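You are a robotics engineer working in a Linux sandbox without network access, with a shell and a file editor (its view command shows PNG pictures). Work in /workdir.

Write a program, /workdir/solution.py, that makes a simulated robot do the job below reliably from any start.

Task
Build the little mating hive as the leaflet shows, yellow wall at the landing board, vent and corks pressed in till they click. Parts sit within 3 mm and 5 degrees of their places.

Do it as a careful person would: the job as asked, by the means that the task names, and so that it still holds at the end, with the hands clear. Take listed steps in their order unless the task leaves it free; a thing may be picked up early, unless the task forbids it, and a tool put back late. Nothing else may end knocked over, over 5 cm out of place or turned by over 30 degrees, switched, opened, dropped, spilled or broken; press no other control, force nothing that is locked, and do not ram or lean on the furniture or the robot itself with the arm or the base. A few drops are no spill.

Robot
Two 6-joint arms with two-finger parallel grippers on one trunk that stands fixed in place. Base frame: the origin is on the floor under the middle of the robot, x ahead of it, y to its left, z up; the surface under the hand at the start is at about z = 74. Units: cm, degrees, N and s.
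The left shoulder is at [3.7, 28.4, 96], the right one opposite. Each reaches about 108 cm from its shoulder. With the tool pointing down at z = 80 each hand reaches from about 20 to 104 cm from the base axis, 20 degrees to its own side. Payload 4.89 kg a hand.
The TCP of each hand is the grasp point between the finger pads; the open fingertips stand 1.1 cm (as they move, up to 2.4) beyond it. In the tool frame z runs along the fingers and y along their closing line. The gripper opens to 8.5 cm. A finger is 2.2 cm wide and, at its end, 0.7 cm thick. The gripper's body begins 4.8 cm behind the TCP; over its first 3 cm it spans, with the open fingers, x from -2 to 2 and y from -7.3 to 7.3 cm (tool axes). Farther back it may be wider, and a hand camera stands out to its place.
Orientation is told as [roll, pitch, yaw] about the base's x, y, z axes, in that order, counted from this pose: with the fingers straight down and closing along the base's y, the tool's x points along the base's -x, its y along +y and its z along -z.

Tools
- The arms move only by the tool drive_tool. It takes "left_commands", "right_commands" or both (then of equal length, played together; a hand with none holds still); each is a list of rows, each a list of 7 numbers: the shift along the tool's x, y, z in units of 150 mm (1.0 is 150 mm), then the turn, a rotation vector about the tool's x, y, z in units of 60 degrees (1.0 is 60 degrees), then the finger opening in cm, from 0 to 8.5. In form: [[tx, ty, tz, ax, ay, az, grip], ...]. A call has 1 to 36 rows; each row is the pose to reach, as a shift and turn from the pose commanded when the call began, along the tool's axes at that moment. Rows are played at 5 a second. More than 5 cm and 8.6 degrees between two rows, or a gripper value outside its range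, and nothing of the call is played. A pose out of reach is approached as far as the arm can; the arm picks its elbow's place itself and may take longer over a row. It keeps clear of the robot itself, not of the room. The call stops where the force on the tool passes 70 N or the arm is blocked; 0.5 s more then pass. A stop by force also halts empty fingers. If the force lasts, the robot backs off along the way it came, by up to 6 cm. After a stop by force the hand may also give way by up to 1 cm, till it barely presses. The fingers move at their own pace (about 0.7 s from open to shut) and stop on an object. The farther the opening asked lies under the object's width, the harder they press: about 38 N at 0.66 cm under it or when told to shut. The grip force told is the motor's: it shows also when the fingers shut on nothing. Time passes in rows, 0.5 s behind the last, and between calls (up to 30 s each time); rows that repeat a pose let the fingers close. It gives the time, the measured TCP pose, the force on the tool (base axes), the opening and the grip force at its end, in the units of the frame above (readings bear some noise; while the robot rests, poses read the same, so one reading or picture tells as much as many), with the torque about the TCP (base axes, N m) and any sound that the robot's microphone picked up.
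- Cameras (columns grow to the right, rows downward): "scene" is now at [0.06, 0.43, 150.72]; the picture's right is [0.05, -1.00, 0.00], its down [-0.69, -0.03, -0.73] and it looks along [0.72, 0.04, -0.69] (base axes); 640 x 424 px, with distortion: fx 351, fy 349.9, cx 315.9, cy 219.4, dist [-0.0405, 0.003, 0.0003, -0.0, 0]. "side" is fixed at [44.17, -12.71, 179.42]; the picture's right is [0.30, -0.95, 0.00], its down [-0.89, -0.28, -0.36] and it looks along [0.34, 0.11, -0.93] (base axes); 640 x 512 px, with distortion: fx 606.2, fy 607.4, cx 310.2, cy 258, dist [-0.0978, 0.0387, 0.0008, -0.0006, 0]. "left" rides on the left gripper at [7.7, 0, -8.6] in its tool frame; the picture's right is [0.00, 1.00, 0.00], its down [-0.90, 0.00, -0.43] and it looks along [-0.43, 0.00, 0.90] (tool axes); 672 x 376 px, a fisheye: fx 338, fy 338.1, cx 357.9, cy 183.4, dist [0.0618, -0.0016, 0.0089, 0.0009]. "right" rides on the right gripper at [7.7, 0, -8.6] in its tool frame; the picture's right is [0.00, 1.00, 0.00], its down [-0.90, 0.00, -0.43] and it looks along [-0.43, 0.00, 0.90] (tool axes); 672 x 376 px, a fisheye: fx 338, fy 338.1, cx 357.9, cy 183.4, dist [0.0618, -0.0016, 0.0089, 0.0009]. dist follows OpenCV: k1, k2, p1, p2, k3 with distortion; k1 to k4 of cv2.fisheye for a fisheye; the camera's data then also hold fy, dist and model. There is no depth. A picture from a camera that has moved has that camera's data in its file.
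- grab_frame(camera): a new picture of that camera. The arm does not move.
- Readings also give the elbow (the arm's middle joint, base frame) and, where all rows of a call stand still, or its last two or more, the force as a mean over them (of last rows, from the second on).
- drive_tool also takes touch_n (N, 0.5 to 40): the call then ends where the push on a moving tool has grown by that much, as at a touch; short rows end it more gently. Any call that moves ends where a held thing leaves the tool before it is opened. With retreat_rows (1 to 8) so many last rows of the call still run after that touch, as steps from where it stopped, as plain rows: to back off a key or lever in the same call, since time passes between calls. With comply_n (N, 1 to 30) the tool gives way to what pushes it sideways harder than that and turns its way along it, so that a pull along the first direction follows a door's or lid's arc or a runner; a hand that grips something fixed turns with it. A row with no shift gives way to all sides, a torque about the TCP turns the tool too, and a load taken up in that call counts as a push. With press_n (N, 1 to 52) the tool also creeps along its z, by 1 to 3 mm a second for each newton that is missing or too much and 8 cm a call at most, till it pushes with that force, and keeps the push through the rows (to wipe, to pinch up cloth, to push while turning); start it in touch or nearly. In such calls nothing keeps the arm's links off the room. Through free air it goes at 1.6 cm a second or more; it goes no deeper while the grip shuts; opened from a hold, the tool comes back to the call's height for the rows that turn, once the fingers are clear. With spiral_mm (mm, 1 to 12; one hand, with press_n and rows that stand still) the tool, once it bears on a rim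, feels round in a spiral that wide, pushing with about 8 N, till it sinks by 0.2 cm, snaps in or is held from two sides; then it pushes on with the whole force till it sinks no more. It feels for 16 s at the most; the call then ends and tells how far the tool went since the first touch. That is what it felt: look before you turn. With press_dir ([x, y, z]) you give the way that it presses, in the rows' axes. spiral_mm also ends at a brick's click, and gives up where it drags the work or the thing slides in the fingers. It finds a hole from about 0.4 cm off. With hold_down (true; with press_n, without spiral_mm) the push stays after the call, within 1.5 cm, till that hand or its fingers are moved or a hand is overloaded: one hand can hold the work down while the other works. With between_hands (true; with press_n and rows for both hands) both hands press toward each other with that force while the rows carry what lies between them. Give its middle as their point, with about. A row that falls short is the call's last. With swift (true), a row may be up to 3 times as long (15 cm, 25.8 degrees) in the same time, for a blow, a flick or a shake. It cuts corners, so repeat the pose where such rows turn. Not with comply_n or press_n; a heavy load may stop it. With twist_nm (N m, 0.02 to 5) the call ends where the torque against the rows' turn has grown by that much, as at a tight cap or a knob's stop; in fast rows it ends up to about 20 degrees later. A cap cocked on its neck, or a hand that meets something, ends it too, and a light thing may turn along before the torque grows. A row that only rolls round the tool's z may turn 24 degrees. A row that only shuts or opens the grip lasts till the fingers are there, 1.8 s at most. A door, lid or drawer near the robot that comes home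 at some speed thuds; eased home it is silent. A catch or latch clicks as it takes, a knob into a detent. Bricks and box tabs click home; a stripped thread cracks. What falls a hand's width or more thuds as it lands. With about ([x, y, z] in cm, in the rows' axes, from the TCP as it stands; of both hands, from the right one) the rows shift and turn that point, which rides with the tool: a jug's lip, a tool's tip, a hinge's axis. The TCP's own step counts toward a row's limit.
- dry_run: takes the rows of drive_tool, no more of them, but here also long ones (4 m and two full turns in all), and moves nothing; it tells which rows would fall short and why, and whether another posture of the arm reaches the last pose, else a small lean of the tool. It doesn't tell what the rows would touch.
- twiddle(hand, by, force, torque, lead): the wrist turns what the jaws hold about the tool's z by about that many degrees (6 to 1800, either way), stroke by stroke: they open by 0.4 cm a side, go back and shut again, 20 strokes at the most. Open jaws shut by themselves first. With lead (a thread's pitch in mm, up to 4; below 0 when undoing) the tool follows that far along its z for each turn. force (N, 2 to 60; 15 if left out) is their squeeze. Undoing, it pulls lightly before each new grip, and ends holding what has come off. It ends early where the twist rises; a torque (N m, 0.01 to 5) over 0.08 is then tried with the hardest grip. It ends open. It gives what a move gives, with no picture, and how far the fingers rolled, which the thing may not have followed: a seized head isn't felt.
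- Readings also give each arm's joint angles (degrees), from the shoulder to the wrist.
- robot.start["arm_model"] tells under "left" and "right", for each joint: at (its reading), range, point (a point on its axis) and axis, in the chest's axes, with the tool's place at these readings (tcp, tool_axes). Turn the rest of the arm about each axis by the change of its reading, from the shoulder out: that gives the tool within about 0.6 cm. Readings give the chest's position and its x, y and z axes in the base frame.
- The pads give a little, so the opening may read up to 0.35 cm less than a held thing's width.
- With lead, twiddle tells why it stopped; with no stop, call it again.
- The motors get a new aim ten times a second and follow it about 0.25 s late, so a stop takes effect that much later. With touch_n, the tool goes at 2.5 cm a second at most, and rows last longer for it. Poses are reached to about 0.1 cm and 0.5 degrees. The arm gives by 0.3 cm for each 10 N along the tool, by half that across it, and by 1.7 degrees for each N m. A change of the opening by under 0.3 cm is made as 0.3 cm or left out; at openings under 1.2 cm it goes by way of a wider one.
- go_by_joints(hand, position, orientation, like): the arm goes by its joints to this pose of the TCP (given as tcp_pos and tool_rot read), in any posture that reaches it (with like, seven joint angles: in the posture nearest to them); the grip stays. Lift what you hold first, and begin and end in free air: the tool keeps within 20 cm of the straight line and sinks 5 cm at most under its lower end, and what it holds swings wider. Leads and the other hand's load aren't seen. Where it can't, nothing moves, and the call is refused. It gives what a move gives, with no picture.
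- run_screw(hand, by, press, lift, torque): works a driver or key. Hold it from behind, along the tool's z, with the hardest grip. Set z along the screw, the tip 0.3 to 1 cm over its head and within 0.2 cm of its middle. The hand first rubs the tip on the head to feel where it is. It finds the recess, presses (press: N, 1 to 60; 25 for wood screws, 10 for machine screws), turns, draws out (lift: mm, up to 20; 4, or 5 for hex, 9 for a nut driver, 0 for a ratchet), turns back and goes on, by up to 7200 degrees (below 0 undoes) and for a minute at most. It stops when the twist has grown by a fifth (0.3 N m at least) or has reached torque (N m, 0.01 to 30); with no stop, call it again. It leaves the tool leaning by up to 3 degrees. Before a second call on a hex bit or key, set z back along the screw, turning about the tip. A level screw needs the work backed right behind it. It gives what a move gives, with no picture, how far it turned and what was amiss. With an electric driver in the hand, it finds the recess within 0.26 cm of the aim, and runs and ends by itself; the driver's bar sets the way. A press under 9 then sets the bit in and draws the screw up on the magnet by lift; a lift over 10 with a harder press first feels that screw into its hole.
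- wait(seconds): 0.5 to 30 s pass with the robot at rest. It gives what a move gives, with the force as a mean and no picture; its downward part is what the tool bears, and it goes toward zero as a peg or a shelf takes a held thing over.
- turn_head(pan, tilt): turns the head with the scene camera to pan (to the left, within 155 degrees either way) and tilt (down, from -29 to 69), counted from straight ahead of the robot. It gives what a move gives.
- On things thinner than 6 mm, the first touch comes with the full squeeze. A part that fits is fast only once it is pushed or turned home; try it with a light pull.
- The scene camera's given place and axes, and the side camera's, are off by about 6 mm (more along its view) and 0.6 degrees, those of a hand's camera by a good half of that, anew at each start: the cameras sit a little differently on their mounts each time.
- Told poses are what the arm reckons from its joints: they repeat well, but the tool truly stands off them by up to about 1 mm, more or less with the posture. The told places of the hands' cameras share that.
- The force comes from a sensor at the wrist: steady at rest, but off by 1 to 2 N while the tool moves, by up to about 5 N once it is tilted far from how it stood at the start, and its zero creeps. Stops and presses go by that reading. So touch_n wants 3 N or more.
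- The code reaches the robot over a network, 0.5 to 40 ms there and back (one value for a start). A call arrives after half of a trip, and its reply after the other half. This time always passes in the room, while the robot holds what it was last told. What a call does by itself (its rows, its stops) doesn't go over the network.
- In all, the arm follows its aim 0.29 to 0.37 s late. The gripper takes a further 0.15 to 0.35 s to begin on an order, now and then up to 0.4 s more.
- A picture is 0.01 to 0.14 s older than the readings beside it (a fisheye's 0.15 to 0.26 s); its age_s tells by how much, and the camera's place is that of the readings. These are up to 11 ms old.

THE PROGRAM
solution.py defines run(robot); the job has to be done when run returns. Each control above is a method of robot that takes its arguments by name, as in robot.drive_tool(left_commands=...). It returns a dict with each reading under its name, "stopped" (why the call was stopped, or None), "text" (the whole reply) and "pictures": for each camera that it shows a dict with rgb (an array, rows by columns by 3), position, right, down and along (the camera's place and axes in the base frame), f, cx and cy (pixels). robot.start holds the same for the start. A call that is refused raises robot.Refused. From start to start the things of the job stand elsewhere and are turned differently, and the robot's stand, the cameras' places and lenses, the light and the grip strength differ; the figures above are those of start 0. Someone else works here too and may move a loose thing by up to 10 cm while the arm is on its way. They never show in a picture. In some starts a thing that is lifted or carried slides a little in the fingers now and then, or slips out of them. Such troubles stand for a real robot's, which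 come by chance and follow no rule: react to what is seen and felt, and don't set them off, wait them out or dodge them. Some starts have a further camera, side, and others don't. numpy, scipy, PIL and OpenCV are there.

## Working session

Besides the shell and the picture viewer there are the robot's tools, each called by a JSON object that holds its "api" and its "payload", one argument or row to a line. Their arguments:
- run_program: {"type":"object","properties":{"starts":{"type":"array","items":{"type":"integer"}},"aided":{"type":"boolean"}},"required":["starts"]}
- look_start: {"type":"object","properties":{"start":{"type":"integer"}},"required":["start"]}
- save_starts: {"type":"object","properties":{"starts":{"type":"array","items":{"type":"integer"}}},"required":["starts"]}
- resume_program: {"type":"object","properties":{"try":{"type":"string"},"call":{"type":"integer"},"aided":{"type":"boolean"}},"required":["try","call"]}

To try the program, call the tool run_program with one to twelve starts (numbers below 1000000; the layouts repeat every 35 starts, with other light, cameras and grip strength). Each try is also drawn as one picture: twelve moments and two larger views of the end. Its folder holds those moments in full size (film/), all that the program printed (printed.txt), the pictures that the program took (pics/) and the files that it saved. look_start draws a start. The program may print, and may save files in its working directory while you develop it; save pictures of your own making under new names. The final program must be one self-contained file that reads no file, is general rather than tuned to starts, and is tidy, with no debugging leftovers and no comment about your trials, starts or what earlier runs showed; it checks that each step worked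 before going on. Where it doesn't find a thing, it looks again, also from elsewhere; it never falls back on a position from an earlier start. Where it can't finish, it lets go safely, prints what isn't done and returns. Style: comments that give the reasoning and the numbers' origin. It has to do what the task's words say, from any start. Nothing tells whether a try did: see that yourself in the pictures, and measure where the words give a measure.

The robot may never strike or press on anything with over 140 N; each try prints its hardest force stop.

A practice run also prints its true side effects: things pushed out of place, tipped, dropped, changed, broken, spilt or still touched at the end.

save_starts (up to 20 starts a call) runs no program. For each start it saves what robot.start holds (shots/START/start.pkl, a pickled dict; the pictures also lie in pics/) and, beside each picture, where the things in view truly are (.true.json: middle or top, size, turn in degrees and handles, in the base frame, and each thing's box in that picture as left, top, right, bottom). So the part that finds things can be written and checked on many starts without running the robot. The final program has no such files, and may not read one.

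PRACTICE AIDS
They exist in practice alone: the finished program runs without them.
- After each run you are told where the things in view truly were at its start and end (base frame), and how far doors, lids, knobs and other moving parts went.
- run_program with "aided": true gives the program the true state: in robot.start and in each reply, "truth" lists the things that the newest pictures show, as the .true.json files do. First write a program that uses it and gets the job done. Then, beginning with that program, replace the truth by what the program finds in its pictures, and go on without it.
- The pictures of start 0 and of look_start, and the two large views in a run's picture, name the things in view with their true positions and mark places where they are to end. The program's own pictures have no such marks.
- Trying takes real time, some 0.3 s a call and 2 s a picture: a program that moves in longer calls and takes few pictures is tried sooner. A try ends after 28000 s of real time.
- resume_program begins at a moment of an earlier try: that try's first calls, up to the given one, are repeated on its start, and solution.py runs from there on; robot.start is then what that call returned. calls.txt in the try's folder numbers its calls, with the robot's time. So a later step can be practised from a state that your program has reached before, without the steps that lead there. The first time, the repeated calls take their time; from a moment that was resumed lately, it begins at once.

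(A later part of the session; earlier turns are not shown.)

View /workdir/tmp/corks031_c.png

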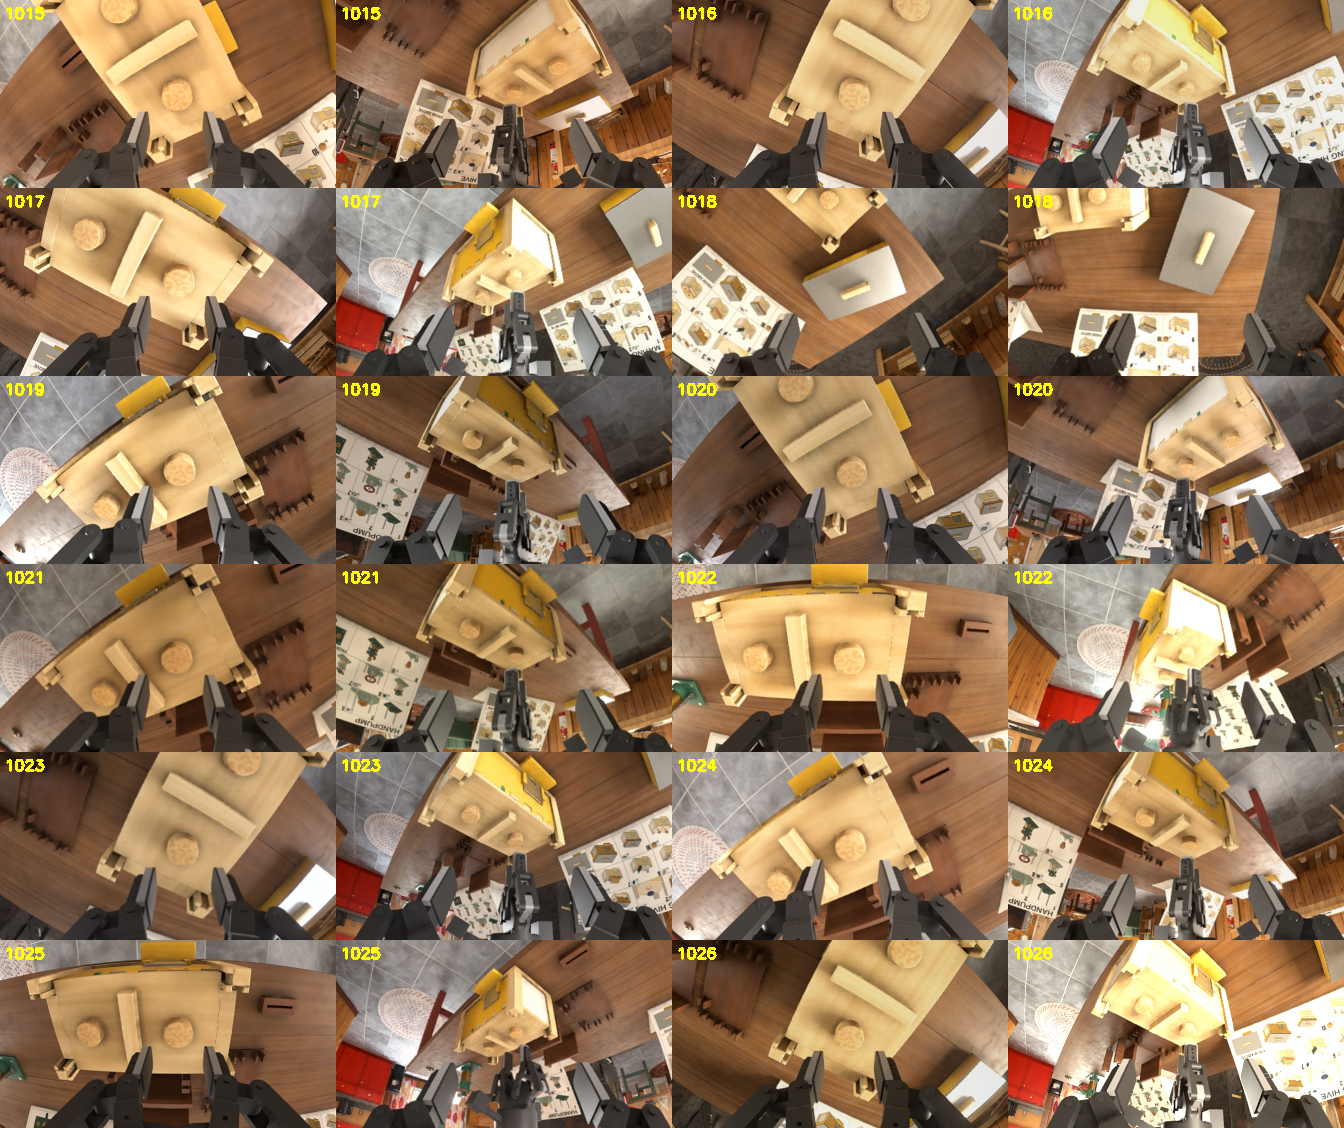

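{"api": "run_program", "payload": {
  "starts": [1027,1028,1029,1030,1031,1032,1033,1034,1035,1036,1037,1038]
}}

```text
start 1027: the program ran to its end; ended at 1265 s after 547 calls; force stops 0; side effects: none; picture: runs/032_start1027/film.png
truly, at the start (base frame, cm): hive floor middle [85.1, 10.3, 80.9], turned 95.0 degrees; yellow front wall middle [84.2, -10.3, 79.3], turned 180.0 degrees; white long wall middle [84.2, -6.1, 79.3], turned -180.0 degrees; end wall middle [77.8, -14.9, 79.3], turned -90.0 degrees; end wall middle [90.6, -14.9, 79.3], turned -90.0 degrees; comb frame middle [87.0, -21.8, 80.0], turned -90.0 degrees; comb frame middle [87.0, -25.4, 80.0], turned -90.0 degrees; comb frame middle [87.0, -29.0, 80.0], turned -90.0 degrees; comb frame middle [87.0, -32.6, 80.0], turned -90.0 degrees; queen excluder middle [75.8, -27.2, 79.4], turned 0.0 degrees; feeder tub middle [65.4, -16.5, 78.7], turned -129.0 degrees; entrance gate middle [65.2, -4.0, 77.2], turned -90.0 degrees; crown board middle [83.2, 31.7, 75.1], turned 0.0 degrees; hive roof middle [71.2, 48.1, 76.9], turned 5.0 degrees; vent insert middle [64.5, 5.0, 75.0], turned -139.0 degrees; cork stopper middle [72.5, 0.7, 75.0], turned 86.0 degrees
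truly, at the end (base frame, cm): hive floor middle [64.4, -29.4, 80.9], turned -90.0 degrees; yellow front wall middle [59.8, -29.4, 80.4], turned -90.0 degrees; white long wall middle [71.6, -29.5, 80.4], turned -90.0 degrees; end wall middle [65.8, -39.9, 80.4], turned -90.0 degrees; end wall middle [66.0, -18.9, 80.4], turned -90.0 degrees; comb frame middle [66.0, -21.3, 81.0], turned -90.0 degrees; comb frame middle [65.9, -24.4, 81.0], turned -90.0 degrees; comb frame middle [65.8, -27.6, 81.0], turned -90.0 degrees; comb frame middle [65.8, -30.9, 81.0], turned -90.0 degrees; queen excluder middle [65.8, -33.3, 80.4], turned 90.0 degrees; feeder tub middle [65.8, -36.9, 80.3], turned -90.0 degrees; entrance gate middle [59.5, -26.0, 78.4], turned -91.0 degrees; crown board middle [65.9, -29.3, 86.3], turned 90.0 degrees; hive roof middle [65.9, -29.4, 87.7], turned -90.0 degrees; vent insert middle [65.9, -26.0, 75.9], turned -109.0 degrees; cork stopper middle [65.9, -34.3, 86.3], turned 87.0 degrees

start 1028: the program ran to its end; ended at 1283 s after 544 calls; force stops 0; side effects: none; picture: runs/032_start1028/film.png
truly, at the start (base frame, cm): hive floor middle [83.8, 23.8, 80.9], turned -94.0 degrees; yellow front wall middle [84.2, 4.7, 79.3], turned 180.0 degrees; white long wall middle [84.2, 8.9, 79.3], turned -180.0 degrees; end wall middle [77.8, 0.1, 79.3], turned -90.0 degrees; end wall middle [90.6, 0.1, 79.3], turned -90.0 degrees; comb frame middle [87.0, -6.8, 80.0], turned -90.0 degrees; comb frame middle [87.0, -10.4, 80.0], turned -90.0 degrees; comb frame middle [87.0, -14.0, 80.0], turned -90.0 degrees; comb frame middle [87.0, -17.6, 80.0], turned -90.0 degrees; queen excluder middle [75.8, -12.2, 79.4],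 turned 0.0 degrees; feeder tub middle [66.1, -0.8, 78.7], turned 38.0 degrees; entrance gate middle [65.2, 11.0, 77.2], turned -90.0 degrees; crown board middle [87.1, 49.1, 75.1], turned 1.0 degrees; hive roof middle [73.8, 65.3, 76.9], turned -1.0 degrees; vent insert middle [64.2, 49.4, 75.0], turned 76.0 degrees; cork stopper middle [63.9, 29.6, 75.0], turned -118.0 degrees
truly, at the end (base frame, cm): hive floor middle [64.0, -14.6, 80.9], turned -90.0 degrees; yellow front wall middle [59.4, -14.6, 80.4], turned -90.0 degrees; white long wall middle [71.2, -14.7, 80.4], turned -90.0 degrees; end wall middle [65.4, -25.1, 80.4], turned -90.0 degrees; end wall middle [65.6, -4.1, 80.4], turned -90.0 degrees; comb frame middle [65.5, -6.4, 81.0], turned -91.0 degrees; comb frame middle [65.5, -9.6, 81.0], turned -90.0 degrees; comb frame middle [65.5, -12.8, 81.0], turned -90.0 degrees; comb frame middle [65.5, -16.1, 81.0], turned -91.0 degrees; queen excluder middle [65.5, -18.5, 80.4], turned 90.0 degrees; feeder tub middle [65.4, -22.2, 80.3], turned 90.0 degrees; entrance gate middle [59.1, -11.2, 78.4], turned -91.0 degrees; crown board middle [65.5, -14.5, 86.3], turned 90.0 degrees; hive roof middle [65.4, -14.5, 87.7], turned -91.0 degrees; vent insert middle [65.5, -11.2, 75.9], turned 76.0 degrees; cork stopper middle [65.5, -19.5, 86.3], turned -122.0 degrees
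the feeder is not where it should be

start 1029: the program ran to its end; ended at 1198 s after 544 calls; force stops 0; side effects: none; picture: runs/032_start1029/film.png
truly, at the start (base frame, cm): hive floor middle [83.6, 5.5, 80.9], turned -24.0 degrees; yellow front wall middle [84.2, -15.3, 79.3], turned -180.0 degrees; white long wall middle [84.2, -11.1, 79.3], turned -180.0 degrees; end wall middle [77.8, -19.9, 79.3], turned -90.0 degrees; end wall middle [90.6, -19.9, 79.3], turned -90.0 degrees; comb frame middle [87.0, -26.8, 80.0], turned -90.0 degrees; comb frame middle [87.0, -30.4, 80.0], turned -90.0 degrees; comb frame middle [87.0, -34.0, 80.0], turned -90.0 degrees; comb frame middle [87.0, -37.6, 80.0], turned -90.0 degrees; queen excluder middle [75.8, -32.2, 79.4], turned 0.0 degrees; feeder tub middle [64.5, -30.9, 78.7], turned -147.0 degrees; entrance gate middle [65.2, -9.0, 77.2], turned -90.0 degrees; crown board middle [83.6, 26.2, 75.1], turned 2.0 degrees; hive roof middle [79.7, 42.9, 76.9], turned 2.0 degrees; vent insert middle [63.8, 5.1, 75.0], turned 24.0 degrees; cork stopper middle [65.7, 30.4, 75.0], turned 145.0 degrees
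truly, at the end (base frame, cm): hive floor middle [70.7, 7.9, 80.9], turned -179.0 degrees; yellow front wall middle [70.7, 12.5, 80.4], turned -179.0 degrees; white long wall middle [70.9, 0.7, 80.4], turned -179.0 degrees; end wall middle [60.2, 6.3, 80.4], turned 1.0 degrees; end wall middle [81.2, 6.5, 80.4], turned 1.0 degrees; comb frame middle [79.0, 6.6, 81.0], turned 1.0 degrees; comb frame middle [75.8, 6.4, 81.0], turned 1.0 degrees; comb frame middle [72.6, 6.4, 81.0], turned 1.0 degrees; comb frame middle [69.4, 6.4, 81.0], turned 1.0 degrees; queen excluder middle [66.9, 6.3, 80.4], turned 1.0 degrees; feeder tub middle [63.1, 6.2, 80.3], turned -179.0 degrees; entrance gate middle [74.1, 12.9, 78.4], turned -179.0 degrees; crown board middle [70.7, 6.4, 86.3], turned 1.0 degrees; hive roof middle [70.7, 6.2, 87.7], turned 1.0 degrees; vent insert middle [74.1, 6.4, 75.9], turned 26.0 degrees; cork stopper middle [75.7, 6.4, 86.3], turned 146.0 degrees

start 1030: the program ran to its end; ended at 1375 s after 575 calls; force stops 0; side effects: none; picture: runs/032_start1030/film.png
truly, at the start (base frame, cm): hive floor middle [82.2, 15.8, 80.9], turned -90.0 degrees; yellow front wall middle [84.2, -5.3, 79.3], turned 180.0 degrees; white long wall middle [84.2, -1.1, 79.3], turned -180.0 degrees; end wall middle [77.8, -9.9, 79.3], turned -90.0 degrees; end wall middle [90.6, -9.9, 79.3], turned -90.0 degrees; comb frame middle [87.0, -16.8, 80.0], turned -90.0 degrees; comb frame middle [87.0, -20.4, 80.0], turned -90.0 degrees; comb frame middle [87.0, -24.0, 80.0], turned -90.0 degrees; comb frame middle [87.0, -27.6, 80.0], turned -90.0 degrees; queen excluder middle [75.8, -22.2, 79.4], turned 0.0 degrees; feeder tub middle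 [65.7, -19.0, 78.7], turned -116.0 degrees; entrance gate middle [65.2, 1.0, 77.2], turned -90.0 degrees; crown board middle [81.6, 36.9, 75.1], turned 178.0 degrees; hive roof middle [80.9, 52.9, 76.9], turned 1.0 degrees; vent insert middle [67.4, 16.3, 75.0], turned 88.0 degrees; cork stopper middle [96.0, 26.0, 75.0], turned 28.0 degrees
truly, at the end (base frame, cm): hive floor middle [64.0, -25.1, 80.9], turned -90.0 degrees; yellow front wall middle [59.5, -25.1, 80.4], turned -90.0 degrees; white long wall middle [71.2, -25.1, 80.4], turned -90.0 degrees; end wall middle [65.7, -35.6, 80.4], turned -90.0 degrees; end wall middle [65.6, -14.6, 80.4], turned -90.0 degrees; comb frame middle [65.4, -16.8, 81.0], turned -90.0 degrees; comb frame middle [65.5, -20.1, 81.0], turned -90.0 degrees; comb frame middle [65.6, -23.3, 81.0], turned -90.0 degrees; comb frame middle [65.6, -26.5, 81.0], turned -90.0 degrees; queen excluder middle [65.6, -28.9, 80.4], turned -90.0 degrees; feeder tub middle [65.6, -32.5, 80.3], turned 91.0 degrees; entrance gate middle [59.1, -21.7, 78.4], turned -90.0 degrees; crown board middle [65.5, -25.1, 86.3], turned 90.0 degrees; hive roof middle [65.6, -24.9, 87.7], turned -90.0 degrees; vent insert middle [65.5, -21.6, 75.9], turned 86.0 degrees; cork stopper middle [65.5, -20.1, 86.3], turned 23.0 degrees
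the part slipped out of the right hand

start 1031: the program ran to its end; ended at 1541 s after 630 calls; force stops 0; side effects: none; picture: runs/032_start1031/film.png
truly, at the start (base frame, cm): hive floor middle [89.2, 10.4, 80.9], turned -102.0 degrees; yellow front wall middle [89.2, -10.3, 79.3], turned -180.0 degrees; white long wall middle [89.2, -6.1, 79.3], turned -180.0 degrees; end wall middle [82.8, -14.9, 79.3], turned -90.0 degrees; end wall middle [95.6, -14.9, 79.3], turned -90.0 degrees; comb frame middle [92.0, -21.8, 80.0], turned -90.0 degrees; comb frame middle [92.0, -25.4, 80.0], turned -90.0 degrees; comb frame middle [92.0, -29.0, 80.0], turned -90.0 degrees; comb frame middle [92.0, -32.6, 80.0], turned -90.0 degrees; queen excluder middle [80.8, -27.2, 79.4], turned 0.0 degrees; feeder tub middle [69.7, -15.8, 78.7], turned -126.0 degrees; entrance gate middle [70.2, -4.0, 77.2], turned -90.0 degrees; crown board middle [90.2, 32.3, 75.1], turned -1.0 degrees; hive roof middle [88.2, 49.2, 76.9], turned 5.0 degrees; vent insert middle [69.8, 8.7, 75.0], turned 102.0 degrees; cork stopper middle [74.7, 29.0, 75.0], turned -100.0 degrees
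truly, at the end (base frame, cm): hive floor middle [68.5, -26.5, 80.9], turned -88.0 degrees; yellow front wall middle [63.9, -26.7, 80.4], turned -88.0 degrees; white long wall middle [75.7, -26.2, 80.4], turned -88.0 degrees; end wall middle [70.4, -36.9, 80.4], turned -88.0 degrees; end wall middle [69.7, -15.9, 80.4], turned 92.0 degrees; comb frame middle [69.7, -18.2, 81.0], turned -88.0 degrees; comb frame middle [69.7, -21.5, 81.0], turned -88.0 degrees; comb frame middle [70.0, -24.6, 81.0], turned -88.0 degrees; comb frame middle [70.0, -27.8, 81.0], turned -88.0 degrees; queen excluder middle [70.1, -30.3, 80.4], turned -88.0 degrees; feeder tub middle [70.3, -33.8, 80.3], turned -88.0 degrees; entrance gate middle [63.5, -23.3, 78.4], turned -88.0 degrees; crown board middle [70.0, -26.4, 86.3], turned -88.0 degrees; hive roof middle [70.0, -26.4, 87.7], turned -88.0 degrees; vent insert middle [69.9, -23.0, 75.9], turned 103.0 degrees; cork stopper middle [70.2, -31.4, 86.3], turned 119.0 degrees
the feeder is not where it should be
the part slipped out of the right hand
the part slipped out of the left hand

start 1032: the program ran to its end; ended at 1643 s after 708 calls; force stops 0; side effects: none; picture: runs/032_start1032/film.png
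truly, at the start (base frame, cm): hive floor middle [84.3, 15.6, 80.9], turned -85.0 degrees; yellow front wall middle [84.2, -5.3, 79.3], turned 180.0 degrees; white long wall middle [84.2, -1.1, 79.3], turned -180.0 degrees; end wall middle [77.8, -9.9, 79.3], turned -90.0 degrees; end wall middle [90.6, -9.9, 79.3], turned -90.0 degrees; comb frame middle [87.0, -16.8, 80.0], turned -90.0 degrees; comb frame middle [87.0, -20.4, 80.0], turned -90.0 degrees; comb frame middle [87.0, -24.0, 80.0], turned -90.0 degrees; comb frame middle [87.0, -27.6, 80.0], turned -90.0 degrees; queen excluder middle [75.8, -22.2, 79.4], turned 0.0 degrees; feeder tub middle [69.0, -19.6, 78.7], turned 165.0 degrees; entrance gate middle [65.2, 1.0, 77.2], turned -90.0 degrees; crown board middle [78.4, 36.3, 75.1], turned 3.0 degrees; hive roof middle [77.6, 54.9, 76.9], turned -7.0 degrees; vent insert middle [69.5, 23.9, 75.0], turned -147.0 degrees; cork stopper middle [67.7, 17.1, 75.0], turned -108.0 degrees
truly, at the end (base frame, cm): hive floor middle [64.2, -25.0, 80.9], turned -90.0 degrees; yellow front wall middle [59.7, -25.1, 80.4], turned -90.0 degrees; white long wall middle [71.5, -25.0, 80.4], turned -90.0 degrees; end wall middle [65.7, -35.5, 80.4], turned -90.0 degrees; end wall middle [65.6, -14.4, 80.4], turned -90.0 degrees; comb frame middle [65.7, -16.9, 81.0], turned -90.0 degrees; comb frame middle [65.7, -20.0, 81.0], turned -90.0 degrees; comb frame middle [65.7, -23.2, 81.0], turned -90.0 degrees; comb frame middle [65.8, -26.4, 81.0], turned -90.0 degrees; queen excluder middle [65.8, -28.9, 80.4], turned -90.0 degrees; feeder tub middle [65.8, -32.6, 80.3], turned 90.0 degrees; entrance gate middle [59.3, -21.6, 78.4], turned -90.0 degrees; crown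 board middle [65.8, -25.0, 86.3], turned 90.0 degrees; hive roof middle [77.6, 54.9, 76.9], turned -7.0 degrees; vent insert middle [65.7, -21.6, 75.9], turned -153.0 degrees; cork stopper middle [67.7, 17.1, 75.0], turned -108.0 degrees
the part slipped out of the right hand
the cork does not click
the cork does not click
the cork does not click
the cork does not click
the cork does not click
the cork does not click
the cork does not click
the cork does not click
the cork does not click
the cork does not click
gave up
Not built in: cork, cork, roof

start 1033: the program ran to its end; ended at 1350 s after 575 calls; force stops 0; side effects: none; picture: runs/032_start1033/film.png
truly, at the start (base frame, cm): hive floor middle [82.6, 14.0, 80.9], turned -91.0 degrees; yellow front wall middle [84.2, -5.3, 79.3], turned 180.0 degrees; white long wall middle [84.2, -1.1, 79.3], turned -180.0 degrees; end wall middle [77.8, -9.9, 79.3], turned -90.0 degrees; end wall middle [90.6, -9.9, 79.3], turned -90.0 degrees; comb frame middle [87.0, -16.8, 80.0], turned -90.0 degrees; comb frame middle [87.0, -20.4, 80.0], turned -90.0 degrees; comb frame middle [87.0, -24.0, 80.0], turned -90.0 degrees; comb frame middle [87.0, -27.6, 80.0], turned -90.0 degrees; queen excluder middle [75.8, -22.2, 79.4], turned 0.0 degrees; feeder tub middle [65.2, -13.8, 78.7], turned -168.0 degrees; entrance gate middle [65.2, 1.0, 77.2], turned -90.0 degrees; crown board middle [78.0, 35.6, 75.1], turned -6.0 degrees; hive roof middle [78.5, 53.7, 76.9], turned -5.0 degrees; vent insert middle [66.9, 19.4, 75.0], turned -109.0 degrees; cork stopper middle [63.2, 13.1, 75.0], turned -116.0 degrees
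truly, at the end (base frame, cm): hive floor middle [64.0, -25.0, 80.9], turned -90.0 degrees; yellow front wall middle [59.4, -24.9, 80.4], turned -90.0 degrees; white long wall middle [71.2, -25.0, 80.4], turned -90.0 degrees; end wall middle [65.5, -35.5, 80.4], turned -90.0 degrees; end wall middle [65.5, -14.5, 80.4], turned -90.0 degrees; comb frame middle [65.6, -16.7, 81.0], turned -91.0 degrees; comb frame middle [65.5, -19.9, 81.0], turned -90.0 degrees; comb frame middle [65.5, -23.2, 81.0], turned -90.0 degrees; comb frame middle [65.5, -26.3, 81.0], turned -91.0 degrees; queen excluder middle [65.4, -28.8, 80.4], turned 90.0 degrees; feeder tub middle [65.5, -32.4, 80.3], turned -90.0 degrees; entrance gate middle [59.1, -21.5, 78.4], turned -90.0 degrees; crown board middle [65.5, -24.9, 86.3], turned -90.0 degrees; hive roof middle [65.6, -24.9, 87.7], turned -90.0 degrees; vent insert middle [65.5, -21.6, 75.9], turned -115.0 degrees; cork stopper middle [65.5, -29.9, 86.3], turned -110.0 degrees
the part slipped out of the right hand
the part slipped out of the right hand
the part slipped out of the left hand

start 1034: the program ran to its end; ended at 1174 s after 522 calls; force stops 0; side effects: none; picture: runs/032_start1034/film.png
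truly, at the start (base frame, cm): hive floor middle [86.8, 26.4, 80.9], turned -86.0 degrees; yellow front wall middle [84.2, 4.7, 79.3], turned 180.0 degrees; white long wall middle [84.2, 8.9, 79.3], turned -180.0 degrees; end wall middle [77.8, 0.1, 79.3], turned -90.0 degrees; end wall middle [90.6, 0.1, 79.3], turned -90.0 degrees; comb frame middle [87.0, -6.8, 80.0], turned -90.0 degrees; comb frame middle [87.0, -10.4, 80.0], turned -90.0 degrees; comb frame middle [87.0, -14.0, 80.0], turned -90.0 degrees; comb frame middle [87.0, -17.6, 80.0], turned -90.0 degrees; queen excluder middle [75.8, -12.2, 79.4], turned 0.0 degrees; feeder tub middle [70.0, 6.5, 78.7], turned -178.0 degrees; entrance gate middle [65.2, 11.0, 77.2], turned -90.0 degrees; crown board middle [88.0, 47.3, 75.1], turned -3.0 degrees; hive roof middle [83.8, 63.8, 76.9], turned -1.0 degrees; vent insert middle [62.6, 30.3, 75.0], turned -109.0 degrees; cork stopper middle [63.0, 38.1, 75.0], turned -85.0 degrees
truly, at the end (base frame, cm): hive floor middle [63.4, -14.6, 80.9], turned -90.0 degrees; yellow front wall middle [58.8, -14.7, 80.4], turned -90.0 degrees; white long wall middle [70.6, -14.6, 80.4], turned -90.0 degrees; end wall middle [64.8, -25.1, 80.4], turned -90.0 degrees; end wall middle [64.9, -4.1, 80.4], turned -90.0 degrees; comb frame middle [64.9, -6.4, 81.0], turned -90.0 degrees; comb frame middle [64.9, -9.7, 81.0], turned -90.0 degrees; comb frame middle [64.9, -12.8, 81.0], turned -90.0 degrees; comb frame middle [64.9, -16.0, 81.0], turned -89.0 degrees; queen excluder middle [64.9, -18.4, 80.4], turned -90.0 degrees; feeder tub middle [64.9, -22.1, 80.3], turned -90.0 degrees; entrance gate middle [58.5, -11.3, 78.4], turned -90.0 degrees; crown board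 middle [64.9, -14.7, 86.3], turned -90.0 degrees; hive roof middle [65.0, -14.6, 87.7], turned -90.0 degrees; vent insert middle [64.9, -11.2, 75.9], turned -109.0 degrees; cork stopper middle [64.9, -9.7, 86.3], turned -86.0 degrees

start 1035: the program ran to its end; ended at 1236 s after 563 calls; force stops 0; side effects: none; picture: runs/032_start1035/film.png
truly, at the start (base frame, cm): hive floor middle [78.9, 11.3, 80.9], turned -84.0 degrees; yellow front wall middle [84.2, -10.3, 79.3], turned -180.0 degrees; white long wall middle [84.2, -6.1, 79.3], turned -180.0 degrees; end wall middle [77.8, -14.9, 79.3], turned -90.0 degrees; end wall middle [90.6, -14.9, 79.3], turned -90.0 degrees; comb frame middle [87.0, -21.8, 80.0], turned -90.0 degrees; comb frame middle [87.0, -25.4, 80.0], turned -90.0 degrees; comb frame middle [87.0, -29.0, 80.0], turned -90.0 degrees; comb frame middle [87.0, -32.6, 80.0], turned -90.0 degrees; queen excluder middle [75.8, -27.2, 79.4], turned 0.0 degrees; feeder tub middle [66.0, -23.5, 78.7], turned -20.0 degrees; entrance gate middle [65.2, -4.0, 77.2], turned -90.0 degrees; crown board middle [84.2, 31.9, 75.1], turned 0.0 degrees; hive roof middle [82.5, 47.4, 76.9], turned 0.0 degrees; vent insert middle [61.6, 26.8, 75.0], turned -179.0 degrees; cork stopper middle [62.8, 8.7, 75.0], turned -126.0 degrees
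truly, at the end (base frame, cm): hive floor middle [72.1, 12.7, 80.9], turned -1.0 degrees; yellow front wall middle [72.0, 8.2, 80.4], turned -1.0 degrees; white long wall middle [72.1, 19.9, 80.4], turned -1.0 degrees; end wall middle [82.6, 14.2, 80.4], turned 180.0 degrees; end wall middle [61.5, 14.4, 80.4], turned -1.0 degrees; comb frame middle [63.8, 14.3, 81.0], turned 0.0 degrees; comb frame middle [67.1, 14.2, 81.0], turned 0.0 degrees; comb frame middle [70.3, 14.2, 81.0], turned -1.0 degrees; comb frame middle [73.4, 14.2, 81.0], turned 0.0 degrees; queen excluder middle [75.9, 14.2, 80.4], turned 0.0 degrees; feeder tub middle [79.7, 14.2, 80.3], turned 0.0 degrees; entrance gate middle [68.7, 7.9, 78.4], turned 0.0 degrees; crown board middle [72.2, 14.3, 86.3], turned -1.0 degrees; hive roof middle [72.1, 14.3, 87.7], turned -1.0 degrees; vent insert middle [68.7, 14.2, 75.9], turned 0.0 degrees; cork stopper middle [67.2, 14.3, 86.3], turned -123.0 degrees

start 1036: the program ran to its end; ended at 2031 s after 671 calls; force stops 0; side effects: none; picture: runs/032_start1036/film.png
truly, at the start (base frame, cm): hive floor middle [86.1, 10.9, 80.9], turned 102.0 degrees; yellow front wall middle [84.2, -10.3, 79.3], turned 180.0 degrees; white long wall middle [84.2, -6.1, 79.3], turned -180.0 degrees; end wall middle [77.8, -14.9, 79.3], turned -90.0 degrees; end wall middle [90.6, -14.9, 79.3], turned -90.0 degrees; comb frame middle [87.0, -21.8, 80.0], turned -90.0 degrees; comb frame middle [87.0, -25.4, 80.0], turned -90.0 degrees; comb frame middle [87.0, -29.0, 80.0], turned -90.0 degrees; comb frame middle [87.0, -32.6, 80.0], turned -90.0 degrees; queen excluder middle [75.8, -27.2, 79.4], turned 0.0 degrees; feeder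 tub middle [65.4, -23.4, 78.7], turned -136.0 degrees; entrance gate middle [65.2, -4.0, 77.2], turned -90.0 degrees; crown board middle [84.2, 31.9, 75.1], turned 0.0 degrees; hive roof middle [82.7, 47.5, 76.9], turned 0.0 degrees; vent insert middle [69.6, -6.9, 75.0], turned 103.0 degrees; cork stopper middle [63.4, 36.4, 75.0], turned 91.0 degrees
truly, at the end (base frame, cm): hive floor middle [75.0, 11.0, 80.9], turned -5.0 degrees; yellow front wall middle [74.6, 6.4, 80.4], turned -5.0 degrees; white long wall middle [75.6, 18.1, 80.4], turned -5.0 degrees; end wall middle [85.7, 11.7, 80.4], turned 175.0 degrees; end wall middle [64.6, 13.3, 80.4], turned -5.0 degrees; comb frame middle [87.1, -22.8, 80.0], turned -89.0 degrees; comb frame middle [87.1, -24.5, 80.0], turned -89.0 degrees; comb frame middle [87.0, -29.1, 80.0], turned -91.0 degrees; comb frame middle [87.0, -32.6, 80.0], turned -90.0 degrees; queen excluder middle [75.8, -27.2, 79.4], turned 0.0 degrees; feeder tub middle [65.4, -23.4, 78.7], turned -136.0 degrees; entrance gate middle [70.7, 6.4, 81.6], turned -5.0 degrees; crown board middle [84.2, 31.9, 75.1], turned 0.0 degrees; hive roof middle [82.7, 47.5, 76.9], turned 0.0 degrees; vent insert middle [71.8, 12.7, 75.9], turned -80.0 degrees; cork stopper middle [63.4, 36.4, 75.0], turned 91.0 degrees
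the floor is not where it should be
the part slipped out of the right hand
the gate is not where it should be
the gate is lost, or lies where no hand gets hold of it
the gate is lost, or lies where no hand gets hold of it
the gate is lost, or lies where no hand gets hold of it
the gate is lost, or lies where no hand gets hold of it
the gate is lost, or lies where no hand gets hold of it
the gate is lost, or lies where no hand gets hold of it
the gate is lost, or lies where no hand gets hold of it
the gate is lost, or lies where no hand gets hold of it
gave up
Not built in: gate, feeder, excluder, frame, frame, frame, frame, crown board, cork, cork, roof

start 1037: the program ran to its end; ended at 1262 s after 555 calls; force stops 0; side effects: none; picture: runs/032_start1037/film.png
truly, at the start (base frame, cm): hive floor middle [88.8, 9.7, 80.9], turned -146.0 degrees; yellow front wall middle [89.2, -10.3, 79.3], turned -180.0 degrees; white long wall middle [90.3, -6.1, 79.3], turned 180.0 degrees; end wall middle [82.8, -14.9, 79.3], turned -90.0 degrees; end wall middle [95.6, -14.9, 79.3], turned -90.0 degrees; comb frame middle [92.0, -21.8, 80.0], turned -90.0 degrees; comb frame middle [92.0, -25.4, 80.0], turned -90.0 degrees; comb frame middle [92.0, -29.0, 80.0], turned -90.0 degrees; comb frame middle [92.0, -32.6, 80.0], turned -90.0 degrees; queen excluder middle [80.8, -27.2, 79.4], turned 0.0 degrees; feeder tub middle [69.5, -24.3, 78.7], turned 73.0 degrees; entrance gate middle [70.2, -4.0, 77.2], turned -90.0 degrees; crown board middle [90.7, 33.1, 75.1], turned 9.0 degrees; hive roof middle [80.3, 51.5, 76.9], turned 179.0 degrees; vent insert middle [70.5, 11.2, 75.0], turned -104.0 degrees; cork stopper middle [75.9, -9.0,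 75.0], turned 163.0 degrees
truly, at the end (base frame, cm): hive floor middle [67.9, -26.3, 80.9], turned -90.0 degrees; yellow front wall middle [63.3, -26.3, 80.4], turned -90.0 degrees; white long wall middle [75.0, -26.1, 80.4], turned -90.0 degrees; end wall middle [69.5, -36.8, 80.4], turned -90.0 degrees; end wall middle [69.4, -15.8, 80.4], turned -90.0 degrees; comb frame middle [69.3, -18.0, 81.0], turned -89.0 degrees; comb frame middle [69.3, -21.2, 81.0], turned -89.0 degrees; comb frame middle [69.4, -24.4, 81.0], turned -90.0 degrees; comb frame middle [69.3, -27.6, 81.0], turned -90.0 degrees; queen excluder middle [69.3, -30.0, 80.4], turned -90.0 degrees; feeder tub middle [69.4, -33.7, 80.3], turned 91.0 degrees; entrance gate middle [62.9, -22.9, 78.4], turned -89.0 degrees; crown board middle [69.3, -26.3, 86.3], turned 90.0 degrees; hive roof middle [69.4, -26.2, 87.7], turned 91.0 degrees; vent insert middle [69.3, -22.9, 75.9], turned -104.0 degrees; cork stopper middle [69.4, -31.3, 86.3], turned -134.0 degrees

start 1038: the program ran to its end; ended at 1210 s after 543 calls; force stops 0; side effects: none; picture: runs/032_start1038/film.png
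truly, at the start (base frame, cm): hive floor middle [81.5, 25.0, 80.9], turned 72.0 degrees; yellow front wall middle [84.2, 4.7, 79.3], turned 180.0 degrees; white long wall middle [84.2, 8.9, 79.3], turned -180.0 degrees; end wall middle [77.8, 0.1, 79.3], turned -90.0 degrees; end wall middle [90.6, 0.1, 79.3], turned -90.0 degrees; comb frame middle [87.0, -6.8, 80.0], turned -90.0 degrees; comb frame middle [87.0, -10.4, 80.0], turned -90.0 degrees; comb frame middle [87.0, -14.0, 80.0], turned -90.0 degrees; comb frame middle [87.0, -17.6, 80.0], turned -90.0 degrees; queen excluder middle [75.8, -12.2, 79.4], turned 0.0 degrees; feeder tub middle [62.6, -1.0, 78.7], turned 1.0 degrees; entrance gate middle [65.2, 11.0, 77.2], turned -90.0 degrees; crown board middle [86.4, 47.3, 75.1], turned -1.0 degrees; hive roof middle [73.5, 64.3, 76.9], turned -6.0 degrees; vent insert middle [65.4, 28.8, 75.0], turned -103.0 degrees; cork stopper middle [63.5, 44.7, 75.0], turned 124.0 degrees
truly, at the end (base frame, cm): hive floor middle [64.0, -14.4, 80.9], turned -90.0 degrees; yellow front wall middle [59.4, -14.4, 80.4], turned -90.0 degrees; white long wall middle [71.2, -14.4, 80.4], turned -90.0 degrees; end wall middle [65.6, -24.9, 80.4], turned -90.0 degrees; end wall middle [65.6, -3.9, 80.4], turned -90.0 degrees; comb frame middle [65.5, -6.2, 81.0], turned -90.0 degrees; comb frame middle [65.5, -9.4, 81.0], turned -90.0 degrees; comb frame middle [65.4, -12.6, 81.0], turned -90.0 degrees; comb frame middle [65.6, -15.8, 81.0], turned -90.0 degrees; queen excluder middle [65.5, -18.2, 80.4], turned 90.0 degrees; feeder tub middle [65.5, -21.9, 80.3], turned 90.0 degrees; entrance gate middle [59.1, -11.0, 78.4], turned -90.0 degrees; crown board middle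 [65.5, -14.3, 86.3], turned -90.0 degrees; hive roof middle [65.6, -14.3, 87.7], turned -90.0 degrees; vent insert middle [65.5, -11.0, 75.9], turned -104.0 degrees; cork stopper middle [65.5, -19.3, 86.3], turned 123.0 degrees
```

```bash
cd /workdir && md5sum solution.py && ls src dev && wc -l src/*
```

```text
43dab78b1af15b35e13b453423858aff  solution.py
dev:
ba.py
bears.py
build.py
cam.py
dimfit.py
drop.py
ed.py
errs.py
evalall.py
evalfind.py
evalright.py
evalsight.py
evalsurvey.py
faces.py
lib.py
mkck.py
mont.py
mot0.py
rect.py
rep.py
routes.py
seats.py
seats2.py
sim.py
simfall.py
simnoise.py
sites.py
slids.py
slips.py
sum.py
sumd.py
takes.py
trace.py
x_cal.py
x_collect.py
x_drop.py
x_hop.py
x_reach.py
x_recover.py
x_skip.py
x_slide.py

src:
00_head.py
10_geometry.py
20_parts.py
30_arm.py
40_vision.py
50_finding.py
55_space.py
60_bench.py
70_planning.py
75_righting.py
80_job.py
    16 src/00_head.py
   155 src/10_geometry.py
   171 src/20_parts.py
   197 src/30_arm.py
   163 src/40_vision.py
   172 src/50_finding.py
    98 src/55_space.py
   243 src/60_bench.py
   313 src/70_planning.py
   162 src/75_righting.py
   691 src/80_job.py
  2381 total
```

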